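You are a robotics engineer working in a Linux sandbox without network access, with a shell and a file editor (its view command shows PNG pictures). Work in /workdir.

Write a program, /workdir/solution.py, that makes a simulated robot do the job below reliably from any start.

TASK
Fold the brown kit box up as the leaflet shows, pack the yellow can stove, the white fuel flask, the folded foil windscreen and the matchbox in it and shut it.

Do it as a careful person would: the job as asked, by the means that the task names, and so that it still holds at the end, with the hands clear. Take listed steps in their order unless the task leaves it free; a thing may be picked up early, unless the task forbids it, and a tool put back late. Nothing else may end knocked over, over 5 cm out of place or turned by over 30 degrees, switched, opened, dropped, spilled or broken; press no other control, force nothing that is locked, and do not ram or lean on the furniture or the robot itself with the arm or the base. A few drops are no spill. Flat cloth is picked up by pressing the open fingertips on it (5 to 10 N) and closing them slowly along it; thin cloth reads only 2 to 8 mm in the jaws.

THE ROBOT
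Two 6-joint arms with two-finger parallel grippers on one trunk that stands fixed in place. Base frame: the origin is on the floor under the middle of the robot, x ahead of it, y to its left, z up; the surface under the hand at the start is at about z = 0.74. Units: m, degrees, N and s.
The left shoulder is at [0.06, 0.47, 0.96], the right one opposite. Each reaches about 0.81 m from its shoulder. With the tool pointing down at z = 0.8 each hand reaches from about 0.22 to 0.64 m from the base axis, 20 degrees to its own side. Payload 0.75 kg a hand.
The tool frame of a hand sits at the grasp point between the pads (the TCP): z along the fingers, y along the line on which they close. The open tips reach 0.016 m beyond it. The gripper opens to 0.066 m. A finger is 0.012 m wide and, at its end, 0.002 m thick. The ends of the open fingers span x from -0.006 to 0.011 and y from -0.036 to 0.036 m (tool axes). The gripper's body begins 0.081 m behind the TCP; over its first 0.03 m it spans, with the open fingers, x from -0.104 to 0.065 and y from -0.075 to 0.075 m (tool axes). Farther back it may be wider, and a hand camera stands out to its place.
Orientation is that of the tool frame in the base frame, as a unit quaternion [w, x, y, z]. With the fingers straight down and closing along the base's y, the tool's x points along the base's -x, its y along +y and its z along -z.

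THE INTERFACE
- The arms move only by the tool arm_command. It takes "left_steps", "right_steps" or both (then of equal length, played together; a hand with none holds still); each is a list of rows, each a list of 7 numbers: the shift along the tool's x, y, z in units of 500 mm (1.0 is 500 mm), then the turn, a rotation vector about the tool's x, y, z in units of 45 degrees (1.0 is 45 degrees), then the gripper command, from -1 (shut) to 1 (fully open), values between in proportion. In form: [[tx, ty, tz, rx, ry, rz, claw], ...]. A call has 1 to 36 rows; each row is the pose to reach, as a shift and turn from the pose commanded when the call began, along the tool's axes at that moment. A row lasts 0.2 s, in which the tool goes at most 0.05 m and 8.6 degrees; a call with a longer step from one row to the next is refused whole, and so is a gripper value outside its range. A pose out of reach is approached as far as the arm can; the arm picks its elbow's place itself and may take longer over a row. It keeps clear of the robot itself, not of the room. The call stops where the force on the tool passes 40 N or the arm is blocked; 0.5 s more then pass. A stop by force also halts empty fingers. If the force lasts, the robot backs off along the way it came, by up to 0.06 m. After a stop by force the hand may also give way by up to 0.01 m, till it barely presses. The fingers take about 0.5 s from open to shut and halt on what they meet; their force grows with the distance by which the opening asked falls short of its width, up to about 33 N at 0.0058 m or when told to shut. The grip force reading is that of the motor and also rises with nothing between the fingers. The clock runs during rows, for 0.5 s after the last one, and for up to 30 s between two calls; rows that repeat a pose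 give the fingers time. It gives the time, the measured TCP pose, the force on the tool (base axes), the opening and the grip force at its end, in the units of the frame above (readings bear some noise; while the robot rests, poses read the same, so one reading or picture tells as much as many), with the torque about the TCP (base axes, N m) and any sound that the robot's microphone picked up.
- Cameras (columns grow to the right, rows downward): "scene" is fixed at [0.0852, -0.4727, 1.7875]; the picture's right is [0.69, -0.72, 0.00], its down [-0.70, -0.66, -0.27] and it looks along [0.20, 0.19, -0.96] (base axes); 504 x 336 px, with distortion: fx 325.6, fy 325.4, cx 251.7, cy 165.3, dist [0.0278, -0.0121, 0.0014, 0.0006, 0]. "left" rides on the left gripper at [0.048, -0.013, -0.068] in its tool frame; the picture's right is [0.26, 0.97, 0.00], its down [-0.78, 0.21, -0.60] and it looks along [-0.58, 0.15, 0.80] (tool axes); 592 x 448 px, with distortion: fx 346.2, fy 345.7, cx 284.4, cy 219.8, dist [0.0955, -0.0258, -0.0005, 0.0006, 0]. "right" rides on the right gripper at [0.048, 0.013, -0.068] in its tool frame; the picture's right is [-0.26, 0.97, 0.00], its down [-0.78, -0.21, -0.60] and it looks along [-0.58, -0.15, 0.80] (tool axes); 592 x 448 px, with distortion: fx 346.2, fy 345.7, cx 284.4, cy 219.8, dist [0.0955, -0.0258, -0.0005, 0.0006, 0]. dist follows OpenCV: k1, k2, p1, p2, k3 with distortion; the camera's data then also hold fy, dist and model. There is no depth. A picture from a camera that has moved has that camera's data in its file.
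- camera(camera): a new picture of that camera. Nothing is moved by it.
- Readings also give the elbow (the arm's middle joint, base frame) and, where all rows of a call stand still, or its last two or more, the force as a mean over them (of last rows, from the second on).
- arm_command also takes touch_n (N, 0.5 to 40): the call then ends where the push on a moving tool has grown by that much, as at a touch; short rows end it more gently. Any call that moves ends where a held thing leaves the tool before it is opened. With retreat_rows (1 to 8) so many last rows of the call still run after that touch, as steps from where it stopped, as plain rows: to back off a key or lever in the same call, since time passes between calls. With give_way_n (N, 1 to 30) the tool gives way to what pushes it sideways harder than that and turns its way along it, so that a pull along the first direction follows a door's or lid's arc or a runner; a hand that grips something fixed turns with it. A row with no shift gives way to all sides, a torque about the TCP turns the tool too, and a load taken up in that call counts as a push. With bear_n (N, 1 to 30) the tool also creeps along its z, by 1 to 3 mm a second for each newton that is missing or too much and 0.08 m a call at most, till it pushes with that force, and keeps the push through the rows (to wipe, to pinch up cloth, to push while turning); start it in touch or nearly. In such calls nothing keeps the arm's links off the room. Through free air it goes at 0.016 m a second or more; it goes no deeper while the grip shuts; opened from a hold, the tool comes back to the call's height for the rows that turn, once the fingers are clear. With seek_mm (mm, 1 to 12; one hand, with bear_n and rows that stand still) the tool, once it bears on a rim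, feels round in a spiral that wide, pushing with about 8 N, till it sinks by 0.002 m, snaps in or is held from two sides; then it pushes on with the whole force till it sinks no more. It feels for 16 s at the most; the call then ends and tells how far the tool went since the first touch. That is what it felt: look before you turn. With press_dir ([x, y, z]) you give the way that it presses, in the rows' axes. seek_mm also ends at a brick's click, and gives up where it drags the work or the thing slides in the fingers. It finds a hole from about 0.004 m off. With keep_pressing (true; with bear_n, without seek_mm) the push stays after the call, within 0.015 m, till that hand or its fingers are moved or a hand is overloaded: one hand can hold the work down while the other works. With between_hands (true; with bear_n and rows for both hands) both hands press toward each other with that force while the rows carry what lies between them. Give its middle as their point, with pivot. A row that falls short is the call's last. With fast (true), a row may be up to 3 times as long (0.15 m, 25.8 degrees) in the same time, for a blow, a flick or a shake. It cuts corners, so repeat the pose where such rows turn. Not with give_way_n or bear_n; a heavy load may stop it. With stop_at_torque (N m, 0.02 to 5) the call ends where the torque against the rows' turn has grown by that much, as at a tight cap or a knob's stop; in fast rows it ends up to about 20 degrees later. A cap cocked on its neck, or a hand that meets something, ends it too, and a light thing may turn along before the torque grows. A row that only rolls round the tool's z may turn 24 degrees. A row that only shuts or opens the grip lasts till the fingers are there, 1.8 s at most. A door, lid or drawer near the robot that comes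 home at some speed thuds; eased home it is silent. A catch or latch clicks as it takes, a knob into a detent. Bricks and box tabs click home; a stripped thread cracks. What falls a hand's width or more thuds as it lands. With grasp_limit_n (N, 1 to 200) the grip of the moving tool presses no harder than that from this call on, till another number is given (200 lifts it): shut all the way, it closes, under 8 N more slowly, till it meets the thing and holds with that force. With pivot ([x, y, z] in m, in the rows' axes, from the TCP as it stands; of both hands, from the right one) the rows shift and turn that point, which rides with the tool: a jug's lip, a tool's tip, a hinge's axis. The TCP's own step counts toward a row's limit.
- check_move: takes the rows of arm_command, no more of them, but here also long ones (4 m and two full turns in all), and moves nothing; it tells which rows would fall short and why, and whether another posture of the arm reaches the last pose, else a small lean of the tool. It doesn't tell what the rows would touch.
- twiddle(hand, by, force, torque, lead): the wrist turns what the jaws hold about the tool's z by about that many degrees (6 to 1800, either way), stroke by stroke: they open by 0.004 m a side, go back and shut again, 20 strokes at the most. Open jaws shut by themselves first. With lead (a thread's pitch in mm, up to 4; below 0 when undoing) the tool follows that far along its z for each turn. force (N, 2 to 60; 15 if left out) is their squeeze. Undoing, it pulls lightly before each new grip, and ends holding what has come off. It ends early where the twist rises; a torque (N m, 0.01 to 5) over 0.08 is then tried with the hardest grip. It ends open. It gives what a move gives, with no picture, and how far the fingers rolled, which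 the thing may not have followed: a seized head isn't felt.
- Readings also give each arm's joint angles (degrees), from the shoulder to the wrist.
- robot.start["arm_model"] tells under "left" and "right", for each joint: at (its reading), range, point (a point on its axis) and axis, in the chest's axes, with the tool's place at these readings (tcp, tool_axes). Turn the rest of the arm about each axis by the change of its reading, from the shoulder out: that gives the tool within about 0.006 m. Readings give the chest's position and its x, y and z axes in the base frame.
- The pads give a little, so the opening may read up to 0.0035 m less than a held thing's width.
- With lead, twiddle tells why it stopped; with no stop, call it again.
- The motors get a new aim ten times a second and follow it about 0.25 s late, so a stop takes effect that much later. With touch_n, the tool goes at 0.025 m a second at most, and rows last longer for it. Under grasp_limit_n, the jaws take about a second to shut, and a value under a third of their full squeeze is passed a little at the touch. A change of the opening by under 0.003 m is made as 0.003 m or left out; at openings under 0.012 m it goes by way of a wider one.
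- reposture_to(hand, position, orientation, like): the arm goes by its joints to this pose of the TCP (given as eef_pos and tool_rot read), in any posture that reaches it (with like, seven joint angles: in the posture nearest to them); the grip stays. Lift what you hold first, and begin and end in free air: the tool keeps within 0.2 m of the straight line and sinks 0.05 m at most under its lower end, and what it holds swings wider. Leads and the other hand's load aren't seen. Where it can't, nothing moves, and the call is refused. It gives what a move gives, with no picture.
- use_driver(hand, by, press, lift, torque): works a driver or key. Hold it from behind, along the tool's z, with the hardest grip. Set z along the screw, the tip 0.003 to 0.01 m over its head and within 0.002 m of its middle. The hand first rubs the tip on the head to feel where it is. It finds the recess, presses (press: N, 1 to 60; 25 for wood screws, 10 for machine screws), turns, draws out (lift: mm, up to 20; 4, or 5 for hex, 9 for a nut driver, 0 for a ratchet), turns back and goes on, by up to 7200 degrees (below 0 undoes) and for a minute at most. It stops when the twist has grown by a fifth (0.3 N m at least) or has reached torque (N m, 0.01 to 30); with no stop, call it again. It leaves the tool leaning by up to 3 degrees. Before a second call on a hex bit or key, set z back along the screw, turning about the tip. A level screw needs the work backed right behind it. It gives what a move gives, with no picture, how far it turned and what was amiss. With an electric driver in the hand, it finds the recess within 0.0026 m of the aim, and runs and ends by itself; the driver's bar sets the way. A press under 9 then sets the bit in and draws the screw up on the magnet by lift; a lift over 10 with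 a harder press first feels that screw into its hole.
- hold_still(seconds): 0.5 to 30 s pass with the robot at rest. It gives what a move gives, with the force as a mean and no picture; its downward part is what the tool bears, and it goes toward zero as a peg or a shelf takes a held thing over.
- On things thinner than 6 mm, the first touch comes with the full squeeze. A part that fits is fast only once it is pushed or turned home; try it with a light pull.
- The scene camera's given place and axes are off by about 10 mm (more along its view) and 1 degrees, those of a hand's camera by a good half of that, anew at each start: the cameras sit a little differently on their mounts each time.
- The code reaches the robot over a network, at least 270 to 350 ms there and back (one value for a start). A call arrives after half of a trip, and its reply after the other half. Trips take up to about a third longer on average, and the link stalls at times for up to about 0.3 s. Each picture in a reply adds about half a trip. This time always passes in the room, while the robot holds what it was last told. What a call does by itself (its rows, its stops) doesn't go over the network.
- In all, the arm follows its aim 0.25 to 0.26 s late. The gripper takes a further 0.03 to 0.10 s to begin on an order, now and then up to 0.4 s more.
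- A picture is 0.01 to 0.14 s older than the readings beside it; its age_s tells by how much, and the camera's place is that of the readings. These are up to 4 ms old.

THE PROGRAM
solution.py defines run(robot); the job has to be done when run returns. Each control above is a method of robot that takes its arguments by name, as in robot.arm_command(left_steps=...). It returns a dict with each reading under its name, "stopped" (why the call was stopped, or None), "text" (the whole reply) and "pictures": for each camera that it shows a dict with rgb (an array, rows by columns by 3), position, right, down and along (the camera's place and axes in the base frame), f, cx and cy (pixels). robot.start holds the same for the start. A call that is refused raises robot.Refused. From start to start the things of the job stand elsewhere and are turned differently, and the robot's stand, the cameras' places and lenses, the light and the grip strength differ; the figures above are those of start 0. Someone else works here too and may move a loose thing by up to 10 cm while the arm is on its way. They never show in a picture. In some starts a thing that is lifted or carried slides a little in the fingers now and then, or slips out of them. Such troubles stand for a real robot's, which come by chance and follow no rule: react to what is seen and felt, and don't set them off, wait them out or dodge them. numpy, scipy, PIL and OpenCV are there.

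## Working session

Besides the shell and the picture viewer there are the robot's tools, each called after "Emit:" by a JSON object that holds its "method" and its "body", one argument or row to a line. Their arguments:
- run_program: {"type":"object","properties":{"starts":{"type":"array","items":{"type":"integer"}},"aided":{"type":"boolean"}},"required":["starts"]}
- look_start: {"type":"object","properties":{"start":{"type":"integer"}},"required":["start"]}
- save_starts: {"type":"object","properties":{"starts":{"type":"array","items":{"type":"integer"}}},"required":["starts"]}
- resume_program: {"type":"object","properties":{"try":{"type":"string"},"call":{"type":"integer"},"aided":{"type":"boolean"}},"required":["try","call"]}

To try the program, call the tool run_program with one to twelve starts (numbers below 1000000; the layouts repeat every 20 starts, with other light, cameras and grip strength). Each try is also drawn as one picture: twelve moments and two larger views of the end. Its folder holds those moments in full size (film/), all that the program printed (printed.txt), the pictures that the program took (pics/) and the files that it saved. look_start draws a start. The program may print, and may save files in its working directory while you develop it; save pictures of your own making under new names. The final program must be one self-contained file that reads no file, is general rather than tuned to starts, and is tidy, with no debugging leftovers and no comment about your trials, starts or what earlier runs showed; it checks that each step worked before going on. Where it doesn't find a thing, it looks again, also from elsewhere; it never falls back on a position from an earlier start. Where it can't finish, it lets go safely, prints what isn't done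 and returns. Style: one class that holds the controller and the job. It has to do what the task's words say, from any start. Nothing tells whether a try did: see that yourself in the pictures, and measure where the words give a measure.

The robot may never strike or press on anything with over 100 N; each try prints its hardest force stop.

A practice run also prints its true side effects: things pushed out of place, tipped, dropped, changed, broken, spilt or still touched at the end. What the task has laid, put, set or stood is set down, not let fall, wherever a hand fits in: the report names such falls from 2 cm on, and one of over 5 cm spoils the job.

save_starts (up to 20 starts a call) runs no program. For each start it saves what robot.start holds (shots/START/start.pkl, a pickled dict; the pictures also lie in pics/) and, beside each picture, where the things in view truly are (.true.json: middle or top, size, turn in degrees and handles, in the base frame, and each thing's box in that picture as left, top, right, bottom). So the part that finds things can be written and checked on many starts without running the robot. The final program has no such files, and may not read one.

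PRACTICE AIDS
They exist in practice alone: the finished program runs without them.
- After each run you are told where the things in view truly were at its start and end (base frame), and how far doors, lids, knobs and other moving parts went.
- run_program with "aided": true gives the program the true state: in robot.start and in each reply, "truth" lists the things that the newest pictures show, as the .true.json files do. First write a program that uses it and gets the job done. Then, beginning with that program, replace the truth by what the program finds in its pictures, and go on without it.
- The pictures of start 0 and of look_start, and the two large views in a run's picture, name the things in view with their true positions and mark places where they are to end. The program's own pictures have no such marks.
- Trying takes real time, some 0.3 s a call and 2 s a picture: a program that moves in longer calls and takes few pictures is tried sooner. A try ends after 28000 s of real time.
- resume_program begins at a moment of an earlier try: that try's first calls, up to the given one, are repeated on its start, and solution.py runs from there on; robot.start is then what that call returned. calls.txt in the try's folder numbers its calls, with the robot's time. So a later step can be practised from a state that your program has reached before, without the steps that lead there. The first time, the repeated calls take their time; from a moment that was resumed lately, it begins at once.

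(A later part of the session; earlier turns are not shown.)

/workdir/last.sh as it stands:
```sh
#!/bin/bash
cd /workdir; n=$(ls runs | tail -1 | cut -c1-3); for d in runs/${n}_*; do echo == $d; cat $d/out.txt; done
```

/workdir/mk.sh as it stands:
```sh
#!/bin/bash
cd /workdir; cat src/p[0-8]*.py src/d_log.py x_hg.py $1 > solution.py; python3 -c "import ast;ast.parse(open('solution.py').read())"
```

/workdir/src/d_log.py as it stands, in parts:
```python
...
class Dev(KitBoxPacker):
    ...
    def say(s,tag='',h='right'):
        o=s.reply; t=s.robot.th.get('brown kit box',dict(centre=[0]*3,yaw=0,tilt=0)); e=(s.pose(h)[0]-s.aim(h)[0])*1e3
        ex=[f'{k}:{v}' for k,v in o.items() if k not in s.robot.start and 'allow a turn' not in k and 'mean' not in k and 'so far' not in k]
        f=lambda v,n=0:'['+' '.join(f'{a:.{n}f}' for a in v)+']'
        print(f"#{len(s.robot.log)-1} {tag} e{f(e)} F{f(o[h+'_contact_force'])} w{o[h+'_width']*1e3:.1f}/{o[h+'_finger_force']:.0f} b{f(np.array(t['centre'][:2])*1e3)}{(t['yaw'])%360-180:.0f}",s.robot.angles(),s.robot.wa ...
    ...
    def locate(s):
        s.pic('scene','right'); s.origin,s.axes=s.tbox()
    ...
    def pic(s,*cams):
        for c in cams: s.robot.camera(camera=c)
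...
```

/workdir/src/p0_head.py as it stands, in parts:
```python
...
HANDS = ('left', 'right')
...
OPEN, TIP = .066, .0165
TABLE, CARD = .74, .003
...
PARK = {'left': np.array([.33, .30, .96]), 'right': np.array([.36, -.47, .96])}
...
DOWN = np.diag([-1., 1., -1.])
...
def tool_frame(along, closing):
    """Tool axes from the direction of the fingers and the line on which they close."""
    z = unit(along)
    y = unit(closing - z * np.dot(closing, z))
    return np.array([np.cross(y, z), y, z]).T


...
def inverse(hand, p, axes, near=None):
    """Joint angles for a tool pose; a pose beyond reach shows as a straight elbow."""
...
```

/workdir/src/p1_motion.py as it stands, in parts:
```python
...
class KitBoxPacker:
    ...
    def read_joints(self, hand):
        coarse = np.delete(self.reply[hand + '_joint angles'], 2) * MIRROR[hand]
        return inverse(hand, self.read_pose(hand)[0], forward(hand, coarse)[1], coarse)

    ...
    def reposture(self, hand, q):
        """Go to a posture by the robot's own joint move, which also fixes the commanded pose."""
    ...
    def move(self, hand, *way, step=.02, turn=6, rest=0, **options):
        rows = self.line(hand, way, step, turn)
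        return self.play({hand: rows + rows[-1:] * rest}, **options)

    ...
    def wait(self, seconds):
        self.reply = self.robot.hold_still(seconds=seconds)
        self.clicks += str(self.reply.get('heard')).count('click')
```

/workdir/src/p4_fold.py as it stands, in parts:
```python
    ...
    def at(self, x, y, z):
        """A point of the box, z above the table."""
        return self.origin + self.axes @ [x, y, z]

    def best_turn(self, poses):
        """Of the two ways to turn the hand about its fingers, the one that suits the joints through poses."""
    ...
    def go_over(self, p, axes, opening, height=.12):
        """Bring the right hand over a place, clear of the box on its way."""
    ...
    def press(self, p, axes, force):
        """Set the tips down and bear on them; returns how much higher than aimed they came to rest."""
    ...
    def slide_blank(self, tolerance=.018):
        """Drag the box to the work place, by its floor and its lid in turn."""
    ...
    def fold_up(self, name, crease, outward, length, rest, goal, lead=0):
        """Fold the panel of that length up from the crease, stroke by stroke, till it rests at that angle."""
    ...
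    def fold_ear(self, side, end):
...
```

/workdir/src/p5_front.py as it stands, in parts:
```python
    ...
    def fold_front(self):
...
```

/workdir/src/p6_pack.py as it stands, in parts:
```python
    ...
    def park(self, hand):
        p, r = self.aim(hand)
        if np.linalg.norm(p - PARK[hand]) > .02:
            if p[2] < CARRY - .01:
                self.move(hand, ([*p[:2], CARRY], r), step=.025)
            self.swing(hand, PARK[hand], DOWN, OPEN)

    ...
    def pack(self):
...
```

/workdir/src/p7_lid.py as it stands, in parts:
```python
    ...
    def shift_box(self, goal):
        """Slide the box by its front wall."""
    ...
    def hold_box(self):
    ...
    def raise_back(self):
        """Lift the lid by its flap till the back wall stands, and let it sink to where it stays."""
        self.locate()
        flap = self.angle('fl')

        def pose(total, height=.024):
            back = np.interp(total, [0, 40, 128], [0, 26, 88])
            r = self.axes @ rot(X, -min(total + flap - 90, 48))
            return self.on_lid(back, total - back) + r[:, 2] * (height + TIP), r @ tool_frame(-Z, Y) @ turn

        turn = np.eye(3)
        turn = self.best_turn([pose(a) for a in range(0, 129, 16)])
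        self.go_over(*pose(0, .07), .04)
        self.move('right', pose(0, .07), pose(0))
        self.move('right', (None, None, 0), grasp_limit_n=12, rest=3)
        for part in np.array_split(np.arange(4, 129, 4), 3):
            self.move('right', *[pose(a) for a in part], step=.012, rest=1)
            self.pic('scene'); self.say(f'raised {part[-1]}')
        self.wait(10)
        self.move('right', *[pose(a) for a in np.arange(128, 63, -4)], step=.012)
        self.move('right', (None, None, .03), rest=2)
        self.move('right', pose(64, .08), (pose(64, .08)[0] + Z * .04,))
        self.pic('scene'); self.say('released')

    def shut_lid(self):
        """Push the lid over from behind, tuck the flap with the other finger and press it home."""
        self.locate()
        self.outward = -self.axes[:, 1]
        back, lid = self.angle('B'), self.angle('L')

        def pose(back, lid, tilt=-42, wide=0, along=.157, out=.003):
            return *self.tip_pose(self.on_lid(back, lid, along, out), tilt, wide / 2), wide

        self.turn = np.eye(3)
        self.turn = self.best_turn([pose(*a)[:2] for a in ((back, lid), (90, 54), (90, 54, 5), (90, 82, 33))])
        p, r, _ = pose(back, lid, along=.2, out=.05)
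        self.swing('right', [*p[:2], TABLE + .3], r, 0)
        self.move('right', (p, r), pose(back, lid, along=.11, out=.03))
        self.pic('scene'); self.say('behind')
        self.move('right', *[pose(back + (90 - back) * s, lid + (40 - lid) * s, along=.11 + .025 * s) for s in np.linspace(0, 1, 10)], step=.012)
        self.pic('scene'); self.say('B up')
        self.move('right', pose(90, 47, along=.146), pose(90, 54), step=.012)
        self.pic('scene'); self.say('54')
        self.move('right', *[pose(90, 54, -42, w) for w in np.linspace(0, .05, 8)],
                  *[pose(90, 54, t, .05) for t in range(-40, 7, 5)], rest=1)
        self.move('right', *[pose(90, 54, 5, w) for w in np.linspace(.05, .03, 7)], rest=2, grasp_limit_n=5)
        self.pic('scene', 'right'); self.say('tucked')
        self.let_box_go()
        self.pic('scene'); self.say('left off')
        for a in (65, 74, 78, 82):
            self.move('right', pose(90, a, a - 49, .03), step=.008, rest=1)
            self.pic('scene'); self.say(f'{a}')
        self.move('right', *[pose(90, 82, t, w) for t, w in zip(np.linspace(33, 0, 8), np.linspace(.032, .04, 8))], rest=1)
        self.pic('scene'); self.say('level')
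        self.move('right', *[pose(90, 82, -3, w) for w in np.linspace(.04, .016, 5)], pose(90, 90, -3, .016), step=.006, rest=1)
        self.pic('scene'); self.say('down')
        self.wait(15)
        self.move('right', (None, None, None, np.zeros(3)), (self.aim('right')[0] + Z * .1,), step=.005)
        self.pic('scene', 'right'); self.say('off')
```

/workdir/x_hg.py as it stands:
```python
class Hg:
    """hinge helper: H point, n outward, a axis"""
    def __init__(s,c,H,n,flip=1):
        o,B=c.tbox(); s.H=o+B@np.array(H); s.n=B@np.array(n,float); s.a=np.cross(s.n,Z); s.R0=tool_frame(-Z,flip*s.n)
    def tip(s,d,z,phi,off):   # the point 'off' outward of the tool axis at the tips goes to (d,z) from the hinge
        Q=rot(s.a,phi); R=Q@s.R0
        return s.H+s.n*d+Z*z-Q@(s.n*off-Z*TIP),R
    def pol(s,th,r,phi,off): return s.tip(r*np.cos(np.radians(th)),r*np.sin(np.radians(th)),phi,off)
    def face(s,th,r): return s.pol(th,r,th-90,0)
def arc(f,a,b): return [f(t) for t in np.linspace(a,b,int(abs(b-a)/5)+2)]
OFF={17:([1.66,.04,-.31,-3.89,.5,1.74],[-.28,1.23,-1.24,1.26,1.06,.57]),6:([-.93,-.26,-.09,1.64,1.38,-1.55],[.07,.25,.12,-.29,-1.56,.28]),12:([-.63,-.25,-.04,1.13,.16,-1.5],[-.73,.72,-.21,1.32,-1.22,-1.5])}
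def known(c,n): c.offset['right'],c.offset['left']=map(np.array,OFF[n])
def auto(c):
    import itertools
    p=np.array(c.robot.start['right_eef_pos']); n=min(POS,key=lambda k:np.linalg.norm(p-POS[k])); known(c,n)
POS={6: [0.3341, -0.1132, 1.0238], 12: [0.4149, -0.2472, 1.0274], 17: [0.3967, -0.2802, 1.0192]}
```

Emit:
{"method": "resume_program", "body": {
  "try": "084_start17",
  "call": 761,
  "aided": true
}}

```text
start 17: the program ran to its end; ended at 2249 s after 373 calls; force stops 0; side effects: none; picture: runs/085_start17/film.png
truly, at the start (base frame, m): brown kit box middle [0.409, -0.329, 0.741], turned -179.0 degrees; yellow can stove middle [0.402, -0.044, 0.772], turned 110.0 degrees; brown kit box inside top [0.409, -0.331, 0.743], turned -179.0 degrees; white fuel flask middle [0.473, 0.025, 0.761], turned 110.0 degrees; folded foil windscreen middle [0.553, 0.054, 0.758], turned 110.0 degrees; matchbox middle [0.373, 0.036, 0.757], turned -160.0 degrees; brown kit box front wall middle [0.407, -0.206, 0.741], turned to -0.0 degrees (shut 90.0, open 0.0); brown kit box wall top middle [0.406, -0.176, 0.741], turned to -0.0 degrees (shut 90.0, open 0.0); brown kit box right side middle [0.286, -0.331, 0.741], turned to 0.0 degrees (shut 90.0, open 0.0); brown kit box inner wall middle [0.405, -0.146, 0.741], turned to -0.0 degrees (shut 90.0, open 0.0); brown kit box right front ear middle [0.284, -0.209, 0.741], turned to -0.0 degrees (shut 90.0, open 0.0); brown kit box left side middle [0.532, -0.326, 0.741], turned to 0.0 degrees (shut 90.0, open 0.0); brown kit box left front ear middle [0.53, -0.204, 0.741], turned to -0.0 degrees (shut 90.0, open 0.0); brown kit box back wall middle [0.412, -0.452, 0.741], turned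 to -0.0 degrees (shut 90.0, open 0.0); brown kit box right back ear middle [0.289, -0.454, 0.741], turned to 0.0 degrees (shut 90.0, open 0.0); brown kit box left back ear middle [0.535, -0.449, 0.741], turned to 0.0 degrees (shut 90.0, open 0.0)
truly, at the end (base frame, m): brown kit box middle [0.385, -0.286, 0.741], turned -180.0 degrees; folded foil windscreen middle [0.417, -0.244, 0.752], turned -180.0 degrees; matchbox middle [0.327, -0.246, 0.751], turned -180.0 degrees; brown kit box lid middle [0.385, -0.311, 0.843], turned to 64.3 degrees (shut 90.0, open 0.0); brown kit box back wall middle [0.386, -0.386, 0.768], turned to 83.7 degrees (shut 90.0, open 0.0); brown kit box right lid wing middle [0.295, -0.298, 0.827], turned to 94.2 degrees (shut 90.0, open 0.0); brown kit box lid flap middle [0.385, -0.212, 0.893], turned to 28.1 degrees (shut 90.0, open 0.0); brown kit box right side middle [0.288, -0.287, 0.768], turned to 89.1 degrees (shut 90.0, open 0.0); brown kit box wall top middle [0.384, -0.193, 0.795], turned to 83.2 degrees (shut 90.0, open 0.0); brown kit box inner wall middle [0.385, -0.197, 0.769], turned to 95.9 degrees (shut 90.0, open 0.0); kit goods board middle [0.468, 0.022, 0.75], turned 110.0 degrees; box leaflet middle [0.719, -0.344, 0.873], turned -87.0 degrees; green camp t-shirt middle [0.662, -0.71, 0.775], its own corners (two of the hem, then the upper outer ends) [[0.742, -0.715, 0.742], [0.666, -0.733, 0.741], [0.649, -0.611, 0.741], [0.722, -0.783, 0.743]], the middle of its top edge [0.583, -0.649, 0.743], 17% lying open
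truly, parts that move: brown kit box front wall turns from 90 (shut) to 0 (open) degrees: -0 at the start, -0 to 90.4 on the way, 89.5 at the end; brown kit box wall top turns from 90 (shut) to 0 (open) degrees: -0 at the start, -0 to 88.2 on the way, 83.2 at the end; brown kit box right side turns from 90 (shut) to 0 (open) degrees: 0 at the start, 0 to 89.4 on the way, 89.1 at the end; brown kit box inner wall turns from 90 (shut) to 0 (open) degrees: -0 at the start, -0 to 95.9 on the way, 95.9 at the end; brown kit box right front ear turns from 90 (shut) to 0 (open) degrees: -0 at the start, -0 to -0 on the way, -0 at the end; brown kit box left side turns from 90 (shut) to 0 (open) degrees: 0 at the start, 0 to 89.2 on the way, 89.1 at the end; brown kit box left front ear turns from 90 (shut) to 0 (open) degrees: -0 at the start, -0 to -0 on the way, -0 at the end; brown kit box back wall turns from 90 (shut) to 0 (open) degrees: -0 at the start, -0.1 to 90.5 on the way, 83.7 at the end
```

```bash
cd /workdir && ./last.sh | grep -v "  to \|gripped\| set \|down e.*w6" | cut -c1-170
```

```text
== runs/085_start17
#11 slid e[0 4 0] F[7 4 3] w0.0/6 b[420 -378]0 T=88 I=91 SR=89 SL=89 eRB=81 eLB=81 F~94 z-1  
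#36  released e[-2 -1 -7] F[0 -0 -5] w63.7/0 b[416 -376]-2 wL=20   
#55  released e[-1 -1 -6] F[1 -0 -5] w63.7/0 b[398 -370]-4 wL=32   
#65 slid e[-4 1 -0] F[-12 6 17] w0.0/22 b[417 -386]0    
#85  released e[-0 -1 -7] F[1 -1 -6] w66.0/0 b[406 -382]-2 wL=77   
#102  released e[-1 -1 -5] F[0 -1 -4] w66.0/0 b[401 -381]-3 wL=97   
#126  released e[1 0 -1] F[0 0 -6] w66.0/0 b[403 -380]-2 wR=21   
#145  released e[1 -0 -1] F[1 1 -5] w66.0/0 b[410 -379]-1 wR=76   
#163  released e[-0 -1 -2] F[0 1 -4] w65.5/0 b[414 -378]-1 wR=94   
#297 PACKED e[2 -0 -2] F[1 -0 -6] w52.4/0 b[415 -376]0    
#306 shifted e[1 0 -2] F[1 0 -5] w33.8/0 b[375 -274]0 T=85 I=94   
#317 holding e[1 -1 5] F[-2 3 11] w1.8/33 b[378 -275]0  F~94 z1  
#324 raised 44 e[0 -0 -1] F[0 -1 -8] w2.3/14 b[378 -275]0 B=24 L=22 fl=70 F~93 z1  
#326 raised 88 e[-0 -1 1] F[-8 -6 -2] w2.3/14 b[379 -274]0 T=83 I=96 eLB=87 B=60 L=28 fl=50 F~94 z-1  
#328 raised 128 e[-1 0 1] F[-9 -10 -0] w2.3/14 b[379 -274]0 eLB=90 B=90 L=37 fl=12   
#333 released e[1 0 1] F[1 -0 -4] w30.1/0 b[379 -274]0 eRB=85 B=42 L=18 fl=46 F~94 z-1  
#338 behind e[-0 -2 -1] F[-0 -2 3] w0.9/0 b[379 -274]0 eLB=85 F~94 z-1  
#340 B up e[0 -2 -1] F[0 -3 3] w0.9/0 b[379 -274]0 L=39 F~94 z-1  
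#342 54 e[3 -1 0] F[-5 -4 2] w0.0/26 b[384 -272]1 L=53 fl=36   
#346 tucked e[-0 5 2] F[7 9 1] w30.6/1 b[384 -272]0 L=62 fl=76   
#350 left off e[-1 2 0] F[3 4 -1] w30.1/0 b[383 -281]1 fl=64   
#352 65 e[1 2 1] F[-6 -6 2] w30.1/0 b[385 -285]0 B=87 L=71 fl=58   
#354 74 e[1 2 0] F[-6 -7 2] w30.1/0 b[385 -286]0 L=79 fl=56   
#356 78 e[1 1 1] F[-5 -8 2] w30.1/0 b[385 -286]0 L=82   
#358 82 e[1 1 1] F[-6 -8 3] w29.9/0 b[385 -286]0 L=86 fl=55   
#360 level e[-0 0 -3] F[7 7 -3] w40.0/0 b[385 -286]0 fl=46   
#362 down e[-1 1 4] F[-0 -1 14] w16.1/1 b[385 -286]0 L=88 fl=8   
#366 off e[0 1 -1] F[1 0 -5] w15.9/0 b[385 -286]0 L=64 fl=28 F~94 z-1  
#368 parked e[0 -1 1] F[7 0 0] w65.5/0 b[385 -286]0  F~94 z-1  
#370 parked e[-3 -2 1] F[2 0 -0] w65.5/0 b[385 -286]0  F~94 z-1  
#373 end e[-3 -2 1] F[1 0 0] w65.5/0 b[385 -286]0 T=83 I=96 SR=89 B=84 L=64 wR=94 fl=28 F~94 z-1  
```

```bash
cd /workdir
python3 - <<'E'
s=open('src/p7_lid.py').read()
s=s.replace("[0, 40, 128], [0, 26, 88]","[0, 40, 112], [0, 26, 80]").replace("range(0, 129, 16)","range(0, 113, 16)").replace("np.arange(4, 129, 4)","np.arange(4, 113, 4)").replace("np.arange(128, 63, -4)","np.arange(112, 55, -4)").replace("pose(64, .08)","pose(56, .08)")
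s=s.replace("np.linspace(0, .05, 8)","np.linspace(0, .064, 9)").replace("pose(90, 54, t, .05)","pose(90, 54, t, .064)").replace("np.linspace(.05, .03, 7)","np.linspace(.064, .03, 9)")
s=s.replace("for t in range(-40, 7, 5)], rest=1)\n","for t in range(-40, 7, 5)], rest=1)\n        self.pic('scene', 'right'); self.say('forked')\n")
open('src/p7_lid.py','w').write(s)
E
cat > e22.py <<'E'
def job(c):
    known(c,17); c.tips=lambda t:None
    for h in HANDS: c.reposture(h,c.read_joints(h))
    c.shift_box(np.array([.37,-.272,TABLE])); c.park('right'); c.hold_box(); c.raise_back(); c.shut_lid(); c.park('right')
    for i in range(2): c.pic('scene'); c.say('parked'); c.wait(30)
    c.pic('scene','right'); c.robot.shown={}; c.say('end')
E
./mk.sh e22.py
```

```text
(no output)
```

Emit:
{"method": "resume_program", "body": {
  "try": "075_start17",
  "call": 1077,
  "aided": true
}}

```text
start 17: the program ran to its end; ended at 2298 s after 79 calls; force stops 1, the hardest at 45 N; side effects: kit box flap is still touched; picture: runs/086_start17/film.png
truly, at the start (base frame, m): brown kit box middle [0.409, -0.329, 0.741], turned -179.0 degrees; yellow can stove middle [0.402, -0.044, 0.772], turned 110.0 degrees; brown kit box inside top [0.409, -0.331, 0.743], turned -179.0 degrees; white fuel flask middle [0.473, 0.025, 0.761], turned 110.0 degrees; folded foil windscreen middle [0.553, 0.054, 0.758], turned 110.0 degrees; matchbox middle [0.373, 0.036, 0.757], turned -160.0 degrees; brown kit box front wall middle [0.407, -0.206, 0.741], turned to -0.0 degrees (shut 90.0, open 0.0); brown kit box wall top middle [0.406, -0.176, 0.741], turned to -0.0 degrees (shut 90.0, open 0.0); brown kit box right side middle [0.286, -0.331, 0.741], turned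 to 0.0 degrees (shut 90.0, open 0.0); brown kit box inner wall middle [0.405, -0.146, 0.741], turned to -0.0 degrees (shut 90.0, open 0.0); brown kit box right front ear middle [0.284, -0.209, 0.741], turned to -0.0 degrees (shut 90.0, open 0.0); brown kit box left side middle [0.532, -0.326, 0.741], turned to 0.0 degrees (shut 90.0, open 0.0); brown kit box left front ear middle [0.53, -0.204, 0.741], turned to -0.0 degrees (shut 90.0, open 0.0); brown kit box back wall middle [0.412, -0.452, 0.741], turned to -0.0 degrees (shut 90.0, open 0.0); brown kit box right back ear middle [0.289, -0.454, 0.741], turned to 0.0 degrees (shut 90.0, open 0.0); brown kit box left back ear middle [0.535, -0.449, 0.741], turned to 0.0 degrees (shut 90.0, open 0.0)
truly, at the end (base frame, m): brown kit box middle [0.387, -0.276, 0.741], turned -179.0 degrees; yellow can stove middle [0.331, -0.315, 0.766], turned -148.0 degrees; brown kit box inside top [0.387, -0.278, 0.743], turned -179.0 degrees; white fuel flask middle [0.418, -0.317, 0.755], turned -179.0 degrees; folded foil windscreen middle [0.416, -0.236, 0.752], turned -179.0 degrees; matchbox middle [0.329, -0.237, 0.751], turned -179.0 degrees; brown kit box lid flap middle [0.389, -0.517, 0.931], turned to 64.9 degrees (shut 90.0, open 0.0); brown kit box right lid wing middle [0.299, -0.46, 0.853], turned to 95.7 degrees (shut 90.0, open 0.0); brown kit box lid middle [0.389, -0.474, 0.838], turned to 28.9 degrees (shut 90.0, open 0.0); brown kit box left lid wing middle [0.478, -0.459, 0.853], turned to 96.8 degrees (shut 90.0, open 0.0); brown kit box right back ear middle [0.32, -0.374, 0.769], turned to 82.0 degrees (shut 90.0, open 0.0); brown kit box back wall middle [0.388, -0.397, 0.753], turned to 25.1 degrees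 (shut 90.0, open 0.0); brown kit box left back ear middle [0.456, -0.373, 0.769], turned to 82.0 degrees (shut 90.0, open 0.0); brown kit box right side middle [0.29, -0.277, 0.768], turned to 88.9 degrees (shut 90.0, open 0.0); brown kit box left side middle [0.484, -0.275, 0.768], turned to 88.9 degrees (shut 90.0, open 0.0); brown kit box wall top middle [0.386, -0.182, 0.795], turned to 84.4 degrees (shut 90.0, open 0.0)
truly, parts that move: brown kit box front wall turns from 90 (shut) to 0 (open) degrees: -0 at the start, -0 to 89.5 on the way, 89.5 at the end; brown kit box wall top turns from 90 (shut) to 0 (open) degrees: -0 at the start, -0 to 87.8 on the way, 84.4 at the end; brown kit box right side turns from 90 (shut) to 0 (open) degrees: 0 at the start, 0 to 89.4 on the way, 88.9 at the end; brown kit box inner wall turns from 90 (shut) to 0 (open) degrees: -0 at the start, -0 to 97.1 on the way, 94.8 at the end; brown kit box right front ear turns from 90 (shut) to 0 (open) degrees: -0 at the start, -0 to -0 on the way, -0 at the end; brown kit box left side turns from 90 (shut) to 0 (open) degrees: 0 at the start, 0 to 89.1 on the way, 88.9 at the end; brown kit box left front ear turns from 90 (shut) to 0 (open) degrees: -0 at the start, -0 to -0 on the way, -0 at the end; brown kit box back wall turns from 90 (shut) to 0 (open) degrees: -0 at the start, -0.3 to 90.5 on the way, 25.1 at the end
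```

```bash
cd /workdir && ./last.sh | cut -c1-170
```

```text
== runs/086_start17
#10 shifted e[-0 -0 -4] F[1 -1 -5] w33.8/0 b[375 -277]0 T=85 I=94 SR=89 SL=89 eRB=81 eLB=81 wR=96 F~93 z1  
#21 holding e[2 -1 3] F[5 -11 10] w1.8/33 b[379 -278]-1 F=90   
#28 raised 40 e[-1 -2 -2] F[-7 -4 1] w2.3/12 b[380 -276]0 B=22 L=19 wL=97 fl=95 F~94 z1  
#30 raised 76 e[-1 -0 -3] F[-8 -5 -2] w2.3/12 b[382 -275]1 T=82 I=97 eRB=86 eLB=86 B=48 L=29 fl=61 F~93 z1  
#32 raised 112 e[-5 3 -1] F[-14 -8 1] w2.3/12 b[383 -273]2 eLB=89 B=81 L=31 fl=28 F~94 z-1  
#37 released e[2 -0 -2] F[0 -1 -5] w30.4/0 b[383 -274]1 eRB=84 B=34 L=11 fl=71 F~94 z1  
#42 behind e[-2 -1 -1] F[1 -1 4] w0.0/26 b[383 -275]1 eLB=84 fl=77 F~93 z-1  
#44 B up e[0 -3 -4] F[-0 -3 4] w0.0/26 b[383 -275]1 L=40 fl=71 F~93 z-1  
#46 54 e[2 -3 -2] F[-6 -4 2] w0.0/26 b[383 -275]1 L=53   
#49 forked e[1 -1 -2] F[-7 -7 -0] w64.4/0 b[382 -275]1    
#52 tucked e[-1 0 -2] F[4 4 0] w31.5/2 b[382 -275]1 L=60 fl=100   
#56 left off e[-1 -1 -1] F[2 3 -1] w28.8/2 b[382 -275]1 fl=99   
#58 65 e[0 1 -1] F[-7 -6 2] w28.8/1 b[383 -276]0 L=69 fl=94   
#60 74 e[0 0 -1] F[-6 -6 1] w28.8/1 b[384 -279]0 L=77 fl=88   
#62 78 e[1 -0 8] F[-8 -8 14] w31.3/6 b[384 -279]0 L=79   
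#64 82 e[1 -2 17] F[-12 -11 26] w34.3/9 b[384 -278]0 fl=87   
#66 level e[1 -0 19] F[-5 -4 28] w48.8/4 b[384 -279]0    
#68 down e[0 0 0] F[-1 -2 0] w33.4/0 b[387 -276]1 T=84 I=95 fl=72   stopped in r stopped in row 8 (right hand):the force on the tool passed its limit at 45 N (the reading
#72 off e[2 1 3] F[1 0 -5] w17.7/0 b[387 -276]1 eRB=86 eLB=86 L=46   
#74 parked e[0 2 2] F[7 1 1] w66.0/0 b[387 -276]1 eRB=82 eLB=82 B=25 L=29 F~93 z-1  
#76 parked e[-3 1 2] F[2 1 0] w66.0/0 b[387 -276]1  F~93 z-1  
#79 end e[-3 1 3] F[1 0 -0] w66.0/0 b[387 -276]1 T=84 SR=89 SL=89 eRB=82 eLB=82 B=25 L=29 wL=97 wR=96 fl=65 F~93 z-1  
```

```bash
cd /workdir
python3 - <<'E'
s=open('src/p7_lid.py').read()
s=s.replace("self.move('right', *[pose(90, 54, 5, w) for w in np.linspace(.064, .03, 9)], rest=2, grasp_limit_n=5)",
"self.move('right', *[pose(90, 54, np.interp(w, [.031, .046], [19, 5]), w) for w in np.linspace(.064, .031, 11)],\n                  rest=2, grasp_limit_n=10)")
s=s.replace("(90, 54, 5), (90, 82, 33))","(90, 54, 5), (90, 81, 46))")
s=s.replace("(65, 74, 78, 82)","(65, 74, 78, 81)").replace("pose(90, a, a - 49, .03)","pose(90, a, a - 35, .031)")
s=s.replace("pose(90, 82, t, w) for t, w in zip(np.linspace(33, 0, 8), np.linspace(.032, .04, 8))","pose(90, 81, t, w) for t, w in zip(np.linspace(46, 0, 10), np.linspace(.034, .04, 10))").replace("pose(90, 82, -3, w)","pose(90, 81, -3, w)")
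open('src/p7_lid.py','w').write(s)
E
cat > e23.py <<'E'
def job(c):
    known(c,17); c.tips=lambda t:None; h='right'; c.reposture(h,c.read_joints(h)); c.opening['left']=0
    c.shut_lid(); c.park('right')
    for i in range(2): c.pic('scene'); c.say('parked'); c.wait(30)
    c.pic('scene','right'); c.robot.shown={}; c.say('end')
E
./mk.sh e23.py
```

```text
(no output)
```

Emit:
{"method": "resume_program", "body": {
  "try": "086_start17",
  "call": 1114,
  "aided": true
}}

```text
start 17: the program ran to its end; ended at 2299 s after 43 calls; force stops 0; side effects: none; picture: runs/087_start17/film.png
truly, at the start (base frame, m): brown kit box middle [0.409, -0.329, 0.741], turned -179.0 degrees; yellow can stove middle [0.402, -0.044, 0.772], turned 110.0 degrees; brown kit box inside top [0.409, -0.331, 0.743], turned -179.0 degrees; white fuel flask middle [0.473, 0.025, 0.761], turned 110.0 degrees; folded foil windscreen middle [0.553, 0.054, 0.758], turned 110.0 degrees; matchbox middle [0.373, 0.036, 0.757], turned -160.0 degrees; brown kit box front wall middle [0.407, -0.206, 0.741], turned to -0.0 degrees (shut 90.0, open 0.0); brown kit box wall top middle [0.406, -0.176, 0.741], turned to -0.0 degrees (shut 90.0, open 0.0); brown kit box right side middle [0.286, -0.331, 0.741], turned to 0.0 degrees (shut 90.0, open 0.0); brown kit box inner wall middle [0.405, -0.146, 0.741], turned to -0.0 degrees (shut 90.0, open 0.0); brown kit box right front ear middle [0.284, -0.209, 0.741], turned to -0.0 degrees (shut 90.0, open 0.0); brown kit box left side middle [0.532, -0.326, 0.741], turned to 0.0 degrees (shut 90.0, open 0.0); brown kit box left front ear middle [0.53, -0.204, 0.741], turned to -0.0 degrees (shut 90.0, open 0.0);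 brown kit box back wall middle [0.412, -0.452, 0.741], turned to -0.0 degrees (shut 90.0, open 0.0); brown kit box right back ear middle [0.289, -0.454, 0.741], turned to 0.0 degrees (shut 90.0, open 0.0); brown kit box left back ear middle [0.535, -0.449, 0.741], turned to 0.0 degrees (shut 90.0, open 0.0)
truly, at the end (base frame, m): brown kit box inside top [0.379, -0.282, 0.743], turned 180.0 degrees; brown kit box back wall middle [0.379, -0.378, 0.768], turned to 87.8 degrees (shut 90.0, open 0.0); brown kit box lid middle [0.379, -0.287, 0.792], turned to 93.9 degrees (shut 90.0, open 0.0); brown kit box right lid wing middle [0.29, -0.284, 0.771], turned to 95.8 degrees (shut 90.0, open 0.0); brown kit box right side middle [0.283, -0.28, 0.768], turned to 89.5 degrees (shut 90.0, open 0.0); brown kit box left side middle [0.476, -0.281, 0.768], turned to 89.5 degrees (shut 90.0, open 0.0); brown kit box wall top middle [0.38, -0.187, 0.795], turned to 81.8 degrees (shut 90.0, open 0.0); brown kit box inner wall middle [0.38, -0.191, 0.769], turned to 97.3 degrees (shut 90.0, open 0.0); kit goods board middle [0.469, 0.023, 0.75], turned 110.0 degrees; box leaflet middle [0.719, -0.344, 0.873], turned -87.0 degrees; green camp t-shirt middle [0.662, -0.71, 0.775], its own corners (two of the hem, then the upper outer ends) [[0.742, -0.715, 0.742], [0.666, -0.733, 0.741], [0.649, -0.611, 0.741], [0.722, -0.783, 0.743]], the middle of its top edge [0.584, -0.649, 0.743], 17% lying open
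truly, parts that move: brown kit box front wall turns from 90 (shut) to 0 (open) degrees: -0 at the start, -0 to 89.5 on the way, 89.5 at the end; brown kit box wall top turns from 90 (shut) to 0 (open) degrees: -0 at the start, -0 to 87.8 on the way, 81.8 at the end; brown kit box right side turns from 90 (shut) to 0 (open) degrees: 0 at the start, 0 to 89.5 on the way, 89.5 at the end; brown kit box inner wall turns from 90 (shut) to 0 (open) degrees: -0 at the start, -0 to 97.3 on the way, 97.3 at the end; brown kit box right front ear turns from 90 (shut) to 0 (open) degrees: -0 at the start, -0 to -0 on the way, -0 at the end; brown kit box left side turns from 90 (shut) to 0 (open) degrees: 0 at the start, 0 to 89.5 on the way, 89.5 at the end; brown kit box left front ear turns from 90 (shut) to 0 (open) degrees: -0 at the start, -0 to -0 on the way, -0 at the end; brown kit box back wall turns from 90 (shut) to 0 (open) degrees: -0 at the start, -0.3 to 90.5 on the way, 87.8 at the end
```

```bash
cd /workdir && ./last.sh | cut -c1-170
```

```text
== runs/087_start17
#6 behind e[-1 -1 -1] F[2 -1 3] w0.0/26 b[383 -275]1 T=82 I=97 SR=89 eRB=84 eLB=84 B=34 L=11 wL=97 wR=96 fl=77 F~93 z-1  
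#8 B up e[1 -3 -4] F[-1 -2 3] w0.0/26 b[383 -275]1 SL=89 L=39 fl=71 F~93 z1  
#10 54 e[2 -3 -1] F[-6 -3 2] w0.0/26 b[383 -275]1 L=53   
#13 forked e[1 -1 -2] F[-7 -6 -1] w64.4/0 b[382 -275]1 F=90   
#16 tucked e[-0 2 -1] F[-7 -6 1] w30.1/1 b[382 -275]1 L=60 fl=101   
#20 left off e[1 3 -1] F[-1 -1 2] w30.1/1 b[380 -274]-1 L=63 fl=98   
#22 65 e[1 0 -2] F[-6 -7 1] w30.1/0 b[380 -279]-1 L=72 fl=95   
#24 74 e[-0 1 -2] F[-6 -8 2] w30.1/1 b[380 -280]-1 B=87 L=80 fl=92   
#26 78 e[-0 1 -1] F[-7 -8 3] w30.1/0 b[380 -281]-1 L=83   
#28 81 e[0 0 -1] F[-7 -9 4] w29.9/0 b[380 -281]-1 L=85   
#30 level e[-1 -1 -5] F[7 6 -3] w40.5/0 b[379 -274]-1    
#32 down e[-2 1 -2] F[1 0 4] w17.3/0 b[380 -280]0 L=93 fl=87   
#36 off e[-1 0 -4] F[2 0 -6] w17.5/0 b[379 -280]0 B=88   
#38 parked e[0 1 -1] F[8 1 -0] w66.0/0 b[379 -280]0    
#40 parked e[-3 0 -1] F[3 1 -0] w66.0/0 b[379 -280]0    
#43 end e[-3 -0 0] F[1 0 0] w66.0/0 b[379 -280]0 T=82 I=97 SR=90 SL=90 B=88 L=94 wR=96   
```

```bash
cd /workdir
python3 - <<'E'
s=open('src/p7_lid.py').read()
s=s.replace("along=.157, out=.003","along=.152, out=.003").replace("along=.146","along=.144")
s=s.replace("np.interp(w, [.031, .046], [19, 5]), w) for w in np.linspace(.064, .031, 11)","np.interp(w, [.031, .046], [19, 5]), w) for w in np.linspace(.064, .030, 11)")
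s=s.replace("pose(90, a, a - 35, .031)","pose(90, a, a - 35, .03 if a < 70 else .026)")
s+='''
    def press_front(self):
        """Press the wall top level."""
        self.locate()
        p, r = self.at(0, .0925, .056 + TIP), self.axes @ tool_frame(-Z, Y)
        r = r @ self.best_turn([(p, r)])
        self.go_over(p, r, 0)
        self.press(p, r, 25)
        self.say('pressed')
        self.wait(8)
        self.move('right', (None, None, None, np.zeros(3)), (p + Z * .1,))
'''
open('src/p7_lid.py','w').write(s)
E
cat > e24.py <<'E'
def job(c):
    auto(c); h='right'; c.tips=lambda t:None
    c.reposture('left',inverse('left',PARK['left'],DOWN))
    c.reposture(h,inverse(h,np.array([.36,-.40,.95]),DOWN)); c.locate()
    c.slide_blank()
    c.fold_up('SL',(.0965,.02),X,.0525,85,160)
    c.fold_up('SR',(-.0965,.02),-X,.0525,85,160)
    c.slide_blank(); c.say('EARS')
    for side,end in((1,1),(1,-1),(-1,-1),(-1,1)): c.fold_ear(side,end)
    c.say('FRONT'); c.fold_front(); c.say('LID')
    c.fold_up('fl',(0,-.332),-Y,.0455,88,170)
    c.fold_up('wL',(.092,-.255),X,.0425,90,170)
    c.fold_up('wR',(-.092,-.255),-X,.0425,90,170)
    c.pic('scene','left'); c.pack(); c.say('PACKED')
    c.shift_box(np.array([.37,-.272,TABLE])); c.park('right'); c.hold_box(); c.raise_back(); c.shut_lid(); c.press_front(); c.park('right')
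    c.wait(20); c.pic('scene','right'); c.robot.shown={}; c.say('end')
E
./mk.sh e24.py; cat > last.sh <<'E'
#!/bin/bash
# usage: last.sh [k]  -> out.txt of the k-th last run
cd /workdir; d=$(ls -d runs/* | tail -${1:-1} | head -1); echo "== $d"; cat $d/out.txt
E
```

```text
(no output)
```

Emit:
{"method": "run_program", "body": {
  "starts": [6,12,17],
  "aided": true
}}

```text
start 6: the program crashed; ended at 1571 s after 799 calls; force stops 29, the hardest at 52 N; side effects: none; picture: runs/088_start6/film.png
truly, at the start (base frame, m): brown kit box middle [0.315, -0.181, 0.741], turned -174.0 degrees; yellow can stove middle [0.43, 0.078, 0.772], turned 160.0 degrees; brown kit box inside top [0.315, -0.183, 0.743], turned -174.0 degrees; white fuel flask middle [0.424, 0.177, 0.761], turned 160.0 degrees; folded foil windscreen middle [0.453, 0.256, 0.758], turned 160.0 degrees; matchbox middle [0.35, 0.108, 0.757], turned -110.0 degrees; kit goods board middle [0.422, 0.172, 0.75], turned 160.0 degrees; brown kit box front wall middle [0.302, -0.059, 0.741], turned to -0.0 degrees (shut 90.0, open 0.0); brown kit box wall top middle [0.298, -0.029, 0.741], turned to -0.0 degrees (shut 90.0, open 0.0); brown kit box left side middle [0.438, -0.168, 0.741], turned to 0.0 degrees (shut 90.0, open 0.0); brown kit box left front ear middle [0.424, -0.046, 0.741], turned to -0.0 degrees (shut 90.0, open 0.0); brown kit box inner wall middle [0.295, 0.0, 0.741], turned to -0.0 degrees (shut 90.0, open 0.0); brown kit box right side middle [0.193, -0.195, 0.741], turned to 0.0 degrees (shut 90.0, open 0.0); brown kit box right front ear middle [0.179, -0.073, 0.741], turned to -0.0 degrees (shut 90.0, open 0.0); brown kit box back wall middle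 [0.329, -0.304, 0.741], turned to -0.0 degrees (shut 90.0, open 0.0); brown kit box left back ear middle [0.451, -0.29, 0.741], turned to 0.0 degrees (shut 90.0, open 0.0)
truly, at the end (base frame, m): brown kit box middle [0.425, -0.404, 0.742], turned 178.0 degrees; yellow can stove middle [0.43, 0.078, 0.772], turned 160.0 degrees; brown kit box inside top [0.425, -0.406, 0.743], turned 178.0 degrees; white fuel flask middle [0.424, 0.177, 0.761], turned 160.0 degrees; folded foil windscreen middle [0.453, 0.256, 0.758], turned 160.0 degrees; matchbox middle [0.35, 0.108, 0.757], turned -110.0 degrees; brown kit box inner wall middle [0.429, -0.303, 0.806], turned to 91.1 degrees (shut 90.0, open 0.0); brown kit box wall top middle [0.43, -0.281, 0.791], turned to 1.6 degrees (shut 90.0, open 0.0); brown kit box front wall middle [0.429, -0.295, 0.765], turned to 61.7 degrees (shut 90.0, open 0.0); brown kit box left front ear middle [0.498, -0.312, 0.77], turned to 87.4 degrees (shut 90.0, open 0.0); brown kit box left side middle [0.523, -0.408, 0.768], turned to 85.9 degrees (shut 90.0, open 0.0); brown kit box right side middle [0.329, -0.4, 0.768], turned to 89.6 degrees (shut 90.0, open 0.0); brown kit box left back ear middle [0.491, -0.505, 0.77], turned to 78.7 degrees (shut 90.0, open 0.0); kit goods board middle [0.422, 0.172, 0.75], turned 160.0 degrees; brown kit box back wall middle [0.421, -0.527, 0.741], turned to -0.0 degrees (shut 90.0, open 0.0); box leaflet middle [0.699, -0.197, 0.873], turned -91.0 degrees
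truly, parts that move: brown kit box front wall turns from 90 (shut) to 0 (open) degrees: -0 at the start, -0.1 to 109.2 on the way, 61.7 at the end; brown kit box wall top turns from 90 (shut) to 0 (open) degrees: -0 at the start, -0.7 to 9.8 on the way, 1.6 at the end; brown kit box left side turns from 90 (shut) to 0 (open) degrees: 0 at the start, 0 to 144.1 on the way, 85.9 at the end; brown kit box left front ear turns from 90 (shut) to 0 (open) degrees: -0 at the start, -17.5 to 152.9 on the way, 87.4 at the end; brown kit box inner wall turns from 90 (shut) to 0 (open) degrees: -0 at the start, -0 to 152.7 on the way, 91.1 at the end; brown kit box right side turns from 90 (shut) to 0 (open) degrees: 0 at the start, 0 to 150 on the way, 89.6 at the end; brown kit box right front ear turns from 90 (shut) to 0 (open) degrees: -0 at the start, -35 to 152.9 on the way, 87.6 at the end; brown kit box back wall turns from 90 (shut) to 0 (open) degrees: -0 at the start, -0.8 to 1.1 on the way, -0 at the end
Traceback (most recent call last):
  File "solution.py", line 905, in run
    try: job(c)
         ~~~^^^
  File "solution.py", line 932, in job
    c.say('FRONT'); c.fold_front(); c.say('LID')
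                    ~~~~~~~~~~~~^^
  File "solution.py", line 580, in fold_front
    raise Trouble('the tabs of the front wall are not in their slots')
<run_path>.Trouble: the tabs of the front wall are not in their slots

start 12: the program crashed; ended at 1804 s after 888 calls; force stops 19, the hardest at 53 N; side effects: none; picture: runs/088_start12/film.png
truly, at the start (base frame, m): brown kit box middle [0.474, -0.259, 0.741], turned 157.0 degrees; yellow can stove middle [0.599, 0.075, 0.772], turned -105.0 degrees; brown kit box inside top [0.473, -0.261, 0.743], turned 157.0 degrees; white fuel flask middle [0.501, 0.06, 0.761], turned -105.0 degrees; folded foil windscreen middle [0.419, 0.083, 0.758], turned -105.0 degrees; matchbox middle [0.576, -0.007, 0.757], turned -15.0 degrees; brown kit box right side middle [0.36, -0.212, 0.741], turned to 0.0 degrees (shut 90.0, open 0.0); brown kit box back wall middle [0.426, -0.373, 0.741], turned to -0.0 degrees (shut 90.0, open 0.0); brown kit box right back ear middle [0.313, -0.325, 0.741], turned to 0.0 degrees (shut 90.0, open 0.0); brown kit box front wall middle [0.521, -0.146, 0.741], turned to -0.0 degrees (shut 90.0, open 0.0); brown kit box right front ear middle [0.408, -0.099, 0.741], turned to -0.0 degrees (shut 90.0, open 0.0); kit goods board middle [0.506, 0.059, 0.75], turned -105.0 degrees; brown kit box wall top middle [0.533, -0.118, 0.741], turned to -0.0 degrees (shut 90.0, open 0.0); brown kit box left side middle [0.587, -0.307, 0.741], turned to 0.0 degrees (shut 90.0, open 0.0); brown kit box inner wall middle [0.544, -0.091, 0.741], turned to -0.0 degrees (shut 90.0, open 0.0); brown kit box left back ear middle [0.539, -0.42, 0.741], turned to 0.0 degrees (shut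 90.0, open 0.0)
truly, at the end (base frame, m): brown kit box middle [0.43, -0.497, 0.742], turned -175.0 degrees; yellow can stove middle [0.599, 0.075, 0.772], turned -105.0 degrees; brown kit box inside top [0.43, -0.499, 0.743], turned -175.0 degrees; white fuel flask middle [0.501, 0.06, 0.761], turned -105.0 degrees; folded foil windscreen middle [0.419, 0.083, 0.758], turned -105.0 degrees; matchbox middle [0.576, -0.007, 0.757], turned -15.0 degrees; brown kit box inner wall middle [0.422, -0.397, 0.798], turned to 93.7 degrees (shut 90.0, open 0.0); brown kit box wall top middle [0.42, -0.372, 0.79], turned to 16.8 degrees (shut 90.0, open 0.0); brown kit box front wall middle [0.421, -0.387, 0.764], turned to 58.7 degrees (shut 90.0, open 0.0); brown kit box left front ear middle [0.49, -0.397, 0.769], turned to 88.0 degrees (shut 90.0, open 0.0); brown kit box right front ear middle [0.355, -0.408, 0.769], turned to 87.1 degrees (shut 90.0, open 0.0); brown kit box left side middle [0.528, -0.489, 0.768], turned to 87.6 degrees (shut 90.0, open 0.0); brown kit box right side middle [0.334, -0.505, 0.768], turned to 88.8 degrees (shut 90.0, open 0.0); brown kit box left back ear middle [0.507, -0.59, 0.769], turned to 79.1 degrees (shut 90.0, open 0.0); brown kit box right back ear middle [0.368, -0.609, 0.769], turned to 62.6 degrees (shut 90.0, open 0.0); brown kit box back wall middle [0.44, -0.62, 0.742], turned to -0.0 degrees (shut 90.0, open 0.0)
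truly, parts that move: brown kit box right side turns from 90 (shut) to 0 (open) degrees: 0 at the start, 0 to 148.7 on the way, 88.8 at the end; brown kit box back wall turns from 90 (shut) to 0 (open) degrees: -0 at the start, -1.6 to 1.3 on the way, -0 at the end; brown kit box right back ear turns from 90 (shut) to 0 (open) degrees: 0 at the start, -30.2 to 118.9 on the way, 62.6 at the end; brown kit box front wall turns from 90 (shut) to 0 (open) degrees: -0 at the start, -0.1 to 101.6 on the way, 58.7 at the end; brown kit box right front ear turns from 90 (shut) to 0 (open) degrees: -0 at the start, -29.7 to 134.8 on the way, 87.1 at the end; brown kit box wall top turns from 90 (shut) to 0 (open) degrees: -0 at the start, -0 to 32.6 on the way, 16.8 at the end; brown kit box left side turns from 90 (shut) to 0 (open) degrees: 0 at the start, 0 to 146.6 on the way, 87.6 at the end; brown kit box inner wall turns from 90 (shut) to 0 (open) degrees: -0 at the start, -0.2 to 155.1 on the way, 93.7 at the end
Traceback (most recent call last):
  File "solution.py", line 905, in run
    try: job(c)
         ~~~^^^
  File "solution.py", line 932, in job
    c.say('FRONT'); c.fold_front(); c.say('LID')
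                    ~~~~~~~~~~~~^^
  File "solution.py", line 580, in fold_front
    raise Trouble('the tabs of the front wall are not in their slots')
<run_path>.Trouble: the tabs of the front wall are not in their slots

start 17: the program crashed; ended at 980 s after 462 calls; force stops 1, the hardest at 40 N; side effects: none; picture: runs/088_start17/film.png
truly, at the start (base frame, m): brown kit box middle [0.409, -0.329, 0.741], turned -179.0 degrees; yellow can stove middle [0.402, -0.044, 0.772], turned 110.0 degrees; brown kit box inside top [0.409, -0.331, 0.743], turned -179.0 degrees; white fuel flask middle [0.473, 0.025, 0.761], turned 110.0 degrees; folded foil windscreen middle [0.553, 0.054, 0.758], turned 110.0 degrees; matchbox middle [0.373, 0.036, 0.757], turned -160.0 degrees; brown kit box front wall middle [0.407, -0.206, 0.741], turned to -0.0 degrees (shut 90.0, open 0.0); brown kit box wall top middle [0.406, -0.176, 0.741], turned to -0.0 degrees (shut 90.0, open 0.0); brown kit box right side middle [0.286, -0.331, 0.741], turned to 0.0 degrees (shut 90.0, open 0.0); brown kit box inner wall middle [0.405, -0.146, 0.741], turned to -0.0 degrees (shut 90.0, open 0.0); brown kit box right front ear middle [0.284, -0.209, 0.741], turned to -0.0 degrees (shut 90.0, open 0.0); brown kit box left side middle [0.532, -0.326, 0.741], turned to 0.0 degrees (shut 90.0, open 0.0); brown kit box left front ear middle [0.53, -0.204, 0.741], turned to -0.0 degrees (shut 90.0, open 0.0); brown kit box back wall middle [0.412, -0.452, 0.741], turned to -0.0 degrees (shut 90.0, open 0.0); brown kit box right back ear middle [0.289, -0.454, 0.741], turned to 0.0 degrees (shut 90.0, open 0.0); brown kit box left back ear middle [0.535, -0.449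, 0.741], turned to 0.0 degrees (shut 90.0, open 0.0)
truly, at the end (base frame, m): brown kit box middle [0.428, -0.402, 0.742], turned -180.0 degrees; yellow can stove middle [0.402, -0.044, 0.772], turned 110.0 degrees; brown kit box inside top [0.428, -0.403, 0.743], turned -180.0 degrees; white fuel flask middle [0.473, 0.025, 0.761], turned 110.0 degrees; folded foil windscreen middle [0.553, 0.054, 0.758], turned 110.0 degrees; matchbox middle [0.373, 0.036, 0.757], turned -160.0 degrees; brown kit box inner wall middle [0.427, -0.22, 0.747], turned to 12.6 degrees (shut 90.0, open 0.0); brown kit box left front ear middle [0.498, -0.302, 0.771], turned to 78.7 degrees (shut 90.0, open 0.0); brown kit box wall top middle [0.427, -0.248, 0.742], turned to -0.3 degrees (shut 90.0, open 0.0); brown kit box front wall middle [0.428, -0.278, 0.742], turned to -0.1 degrees (shut 90.0, open 0.0); brown kit box right front ear middle [0.359, -0.304, 0.769], turned to 80.3 degrees (shut 90.0, open 0.0); brown kit box left side middle [0.527, -0.401, 0.768], turned to 84.9 degrees (shut 90.0, open 0.0); brown kit box right side middle [0.331, -0.402, 0.768], turned to 88.2 degrees (shut 90.0, open 0.0); kit goods board middle [0.468, 0.023, 0.75], turned 110.0 degrees; box leaflet middle [0.719, -0.344, 0.873], turned -87.0 degrees; brown kit box left back ear middle [0.499, -0.499, 0.771], turned to 81.1 degrees (shut 90.0, open 0.0)
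truly, parts that move: brown kit box front wall turns from 90 (shut) to 0 (open) degrees: -0 at the start, -0.1 to 0.5 on the way, -0.1 at the end; brown kit box wall top turns from 90 (shut) to 0 (open) degrees: -0 at the start, -0.3 to 13.4 on the way, -0.3 at the end; brown kit box right side turns from 90 (shut) to 0 (open) degrees: 0 at the start, 0 to 151.5 on the way, 88.2 at the end; brown kit box inner wall turns from 90 (shut) to 0 (open) degrees: -0 at the start, -0.1 to 31.2 on the way, 12.6 at the end; brown kit box right front ear turns from 90 (shut) to 0 (open) degrees: -0 at the start, -40.2 to 135.9 on the way, 80.3 at the end; brown kit box left side turns from 90 (shut) to 0 (open) degrees: 0 at the start, 0 to 146.5 on the way, 84.9 at the end; brown kit box left front ear turns from 90 (shut) to 0 (open) degrees: -0 at the start, -23.6 to 133.4 on the way, 78.7 at the end; brown kit box back wall turns from 90 (shut) to 0 (open) degrees: -0 at the start, -0.8 to 0.4 on the way, 0 at the end
solution.py:393: RuntimeWarning: invalid value encountered in arcsin
  steepest = min(MAX_TILT, np.degrees(np.arcsin(min(.55 * length / inside, 1))))
Traceback (most recent call last):
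  File "solution.py", line 905, in run
    try: job(c)
         ~~~^^^
  File "solution.py", line 932, in job
    c.say('FRONT'); c.fold_front(); c.say('LID')
                    ~~~~~~~~~~~~^^
  File "solution.py", line 565, in fold_front
    self.fold_up('T+I', (0, .156), Y, .05, 90, 178)
    ~~~~~~~~~~~~^^^^^^^^^^^^^^^^^^^^^^^^^^^^^^^^^^^
  File "solution.py", line 431, in fold_up
    raise Trouble(f'the {name} does not stay up')
<run_path>.Trouble: the T+I does not stay up
```

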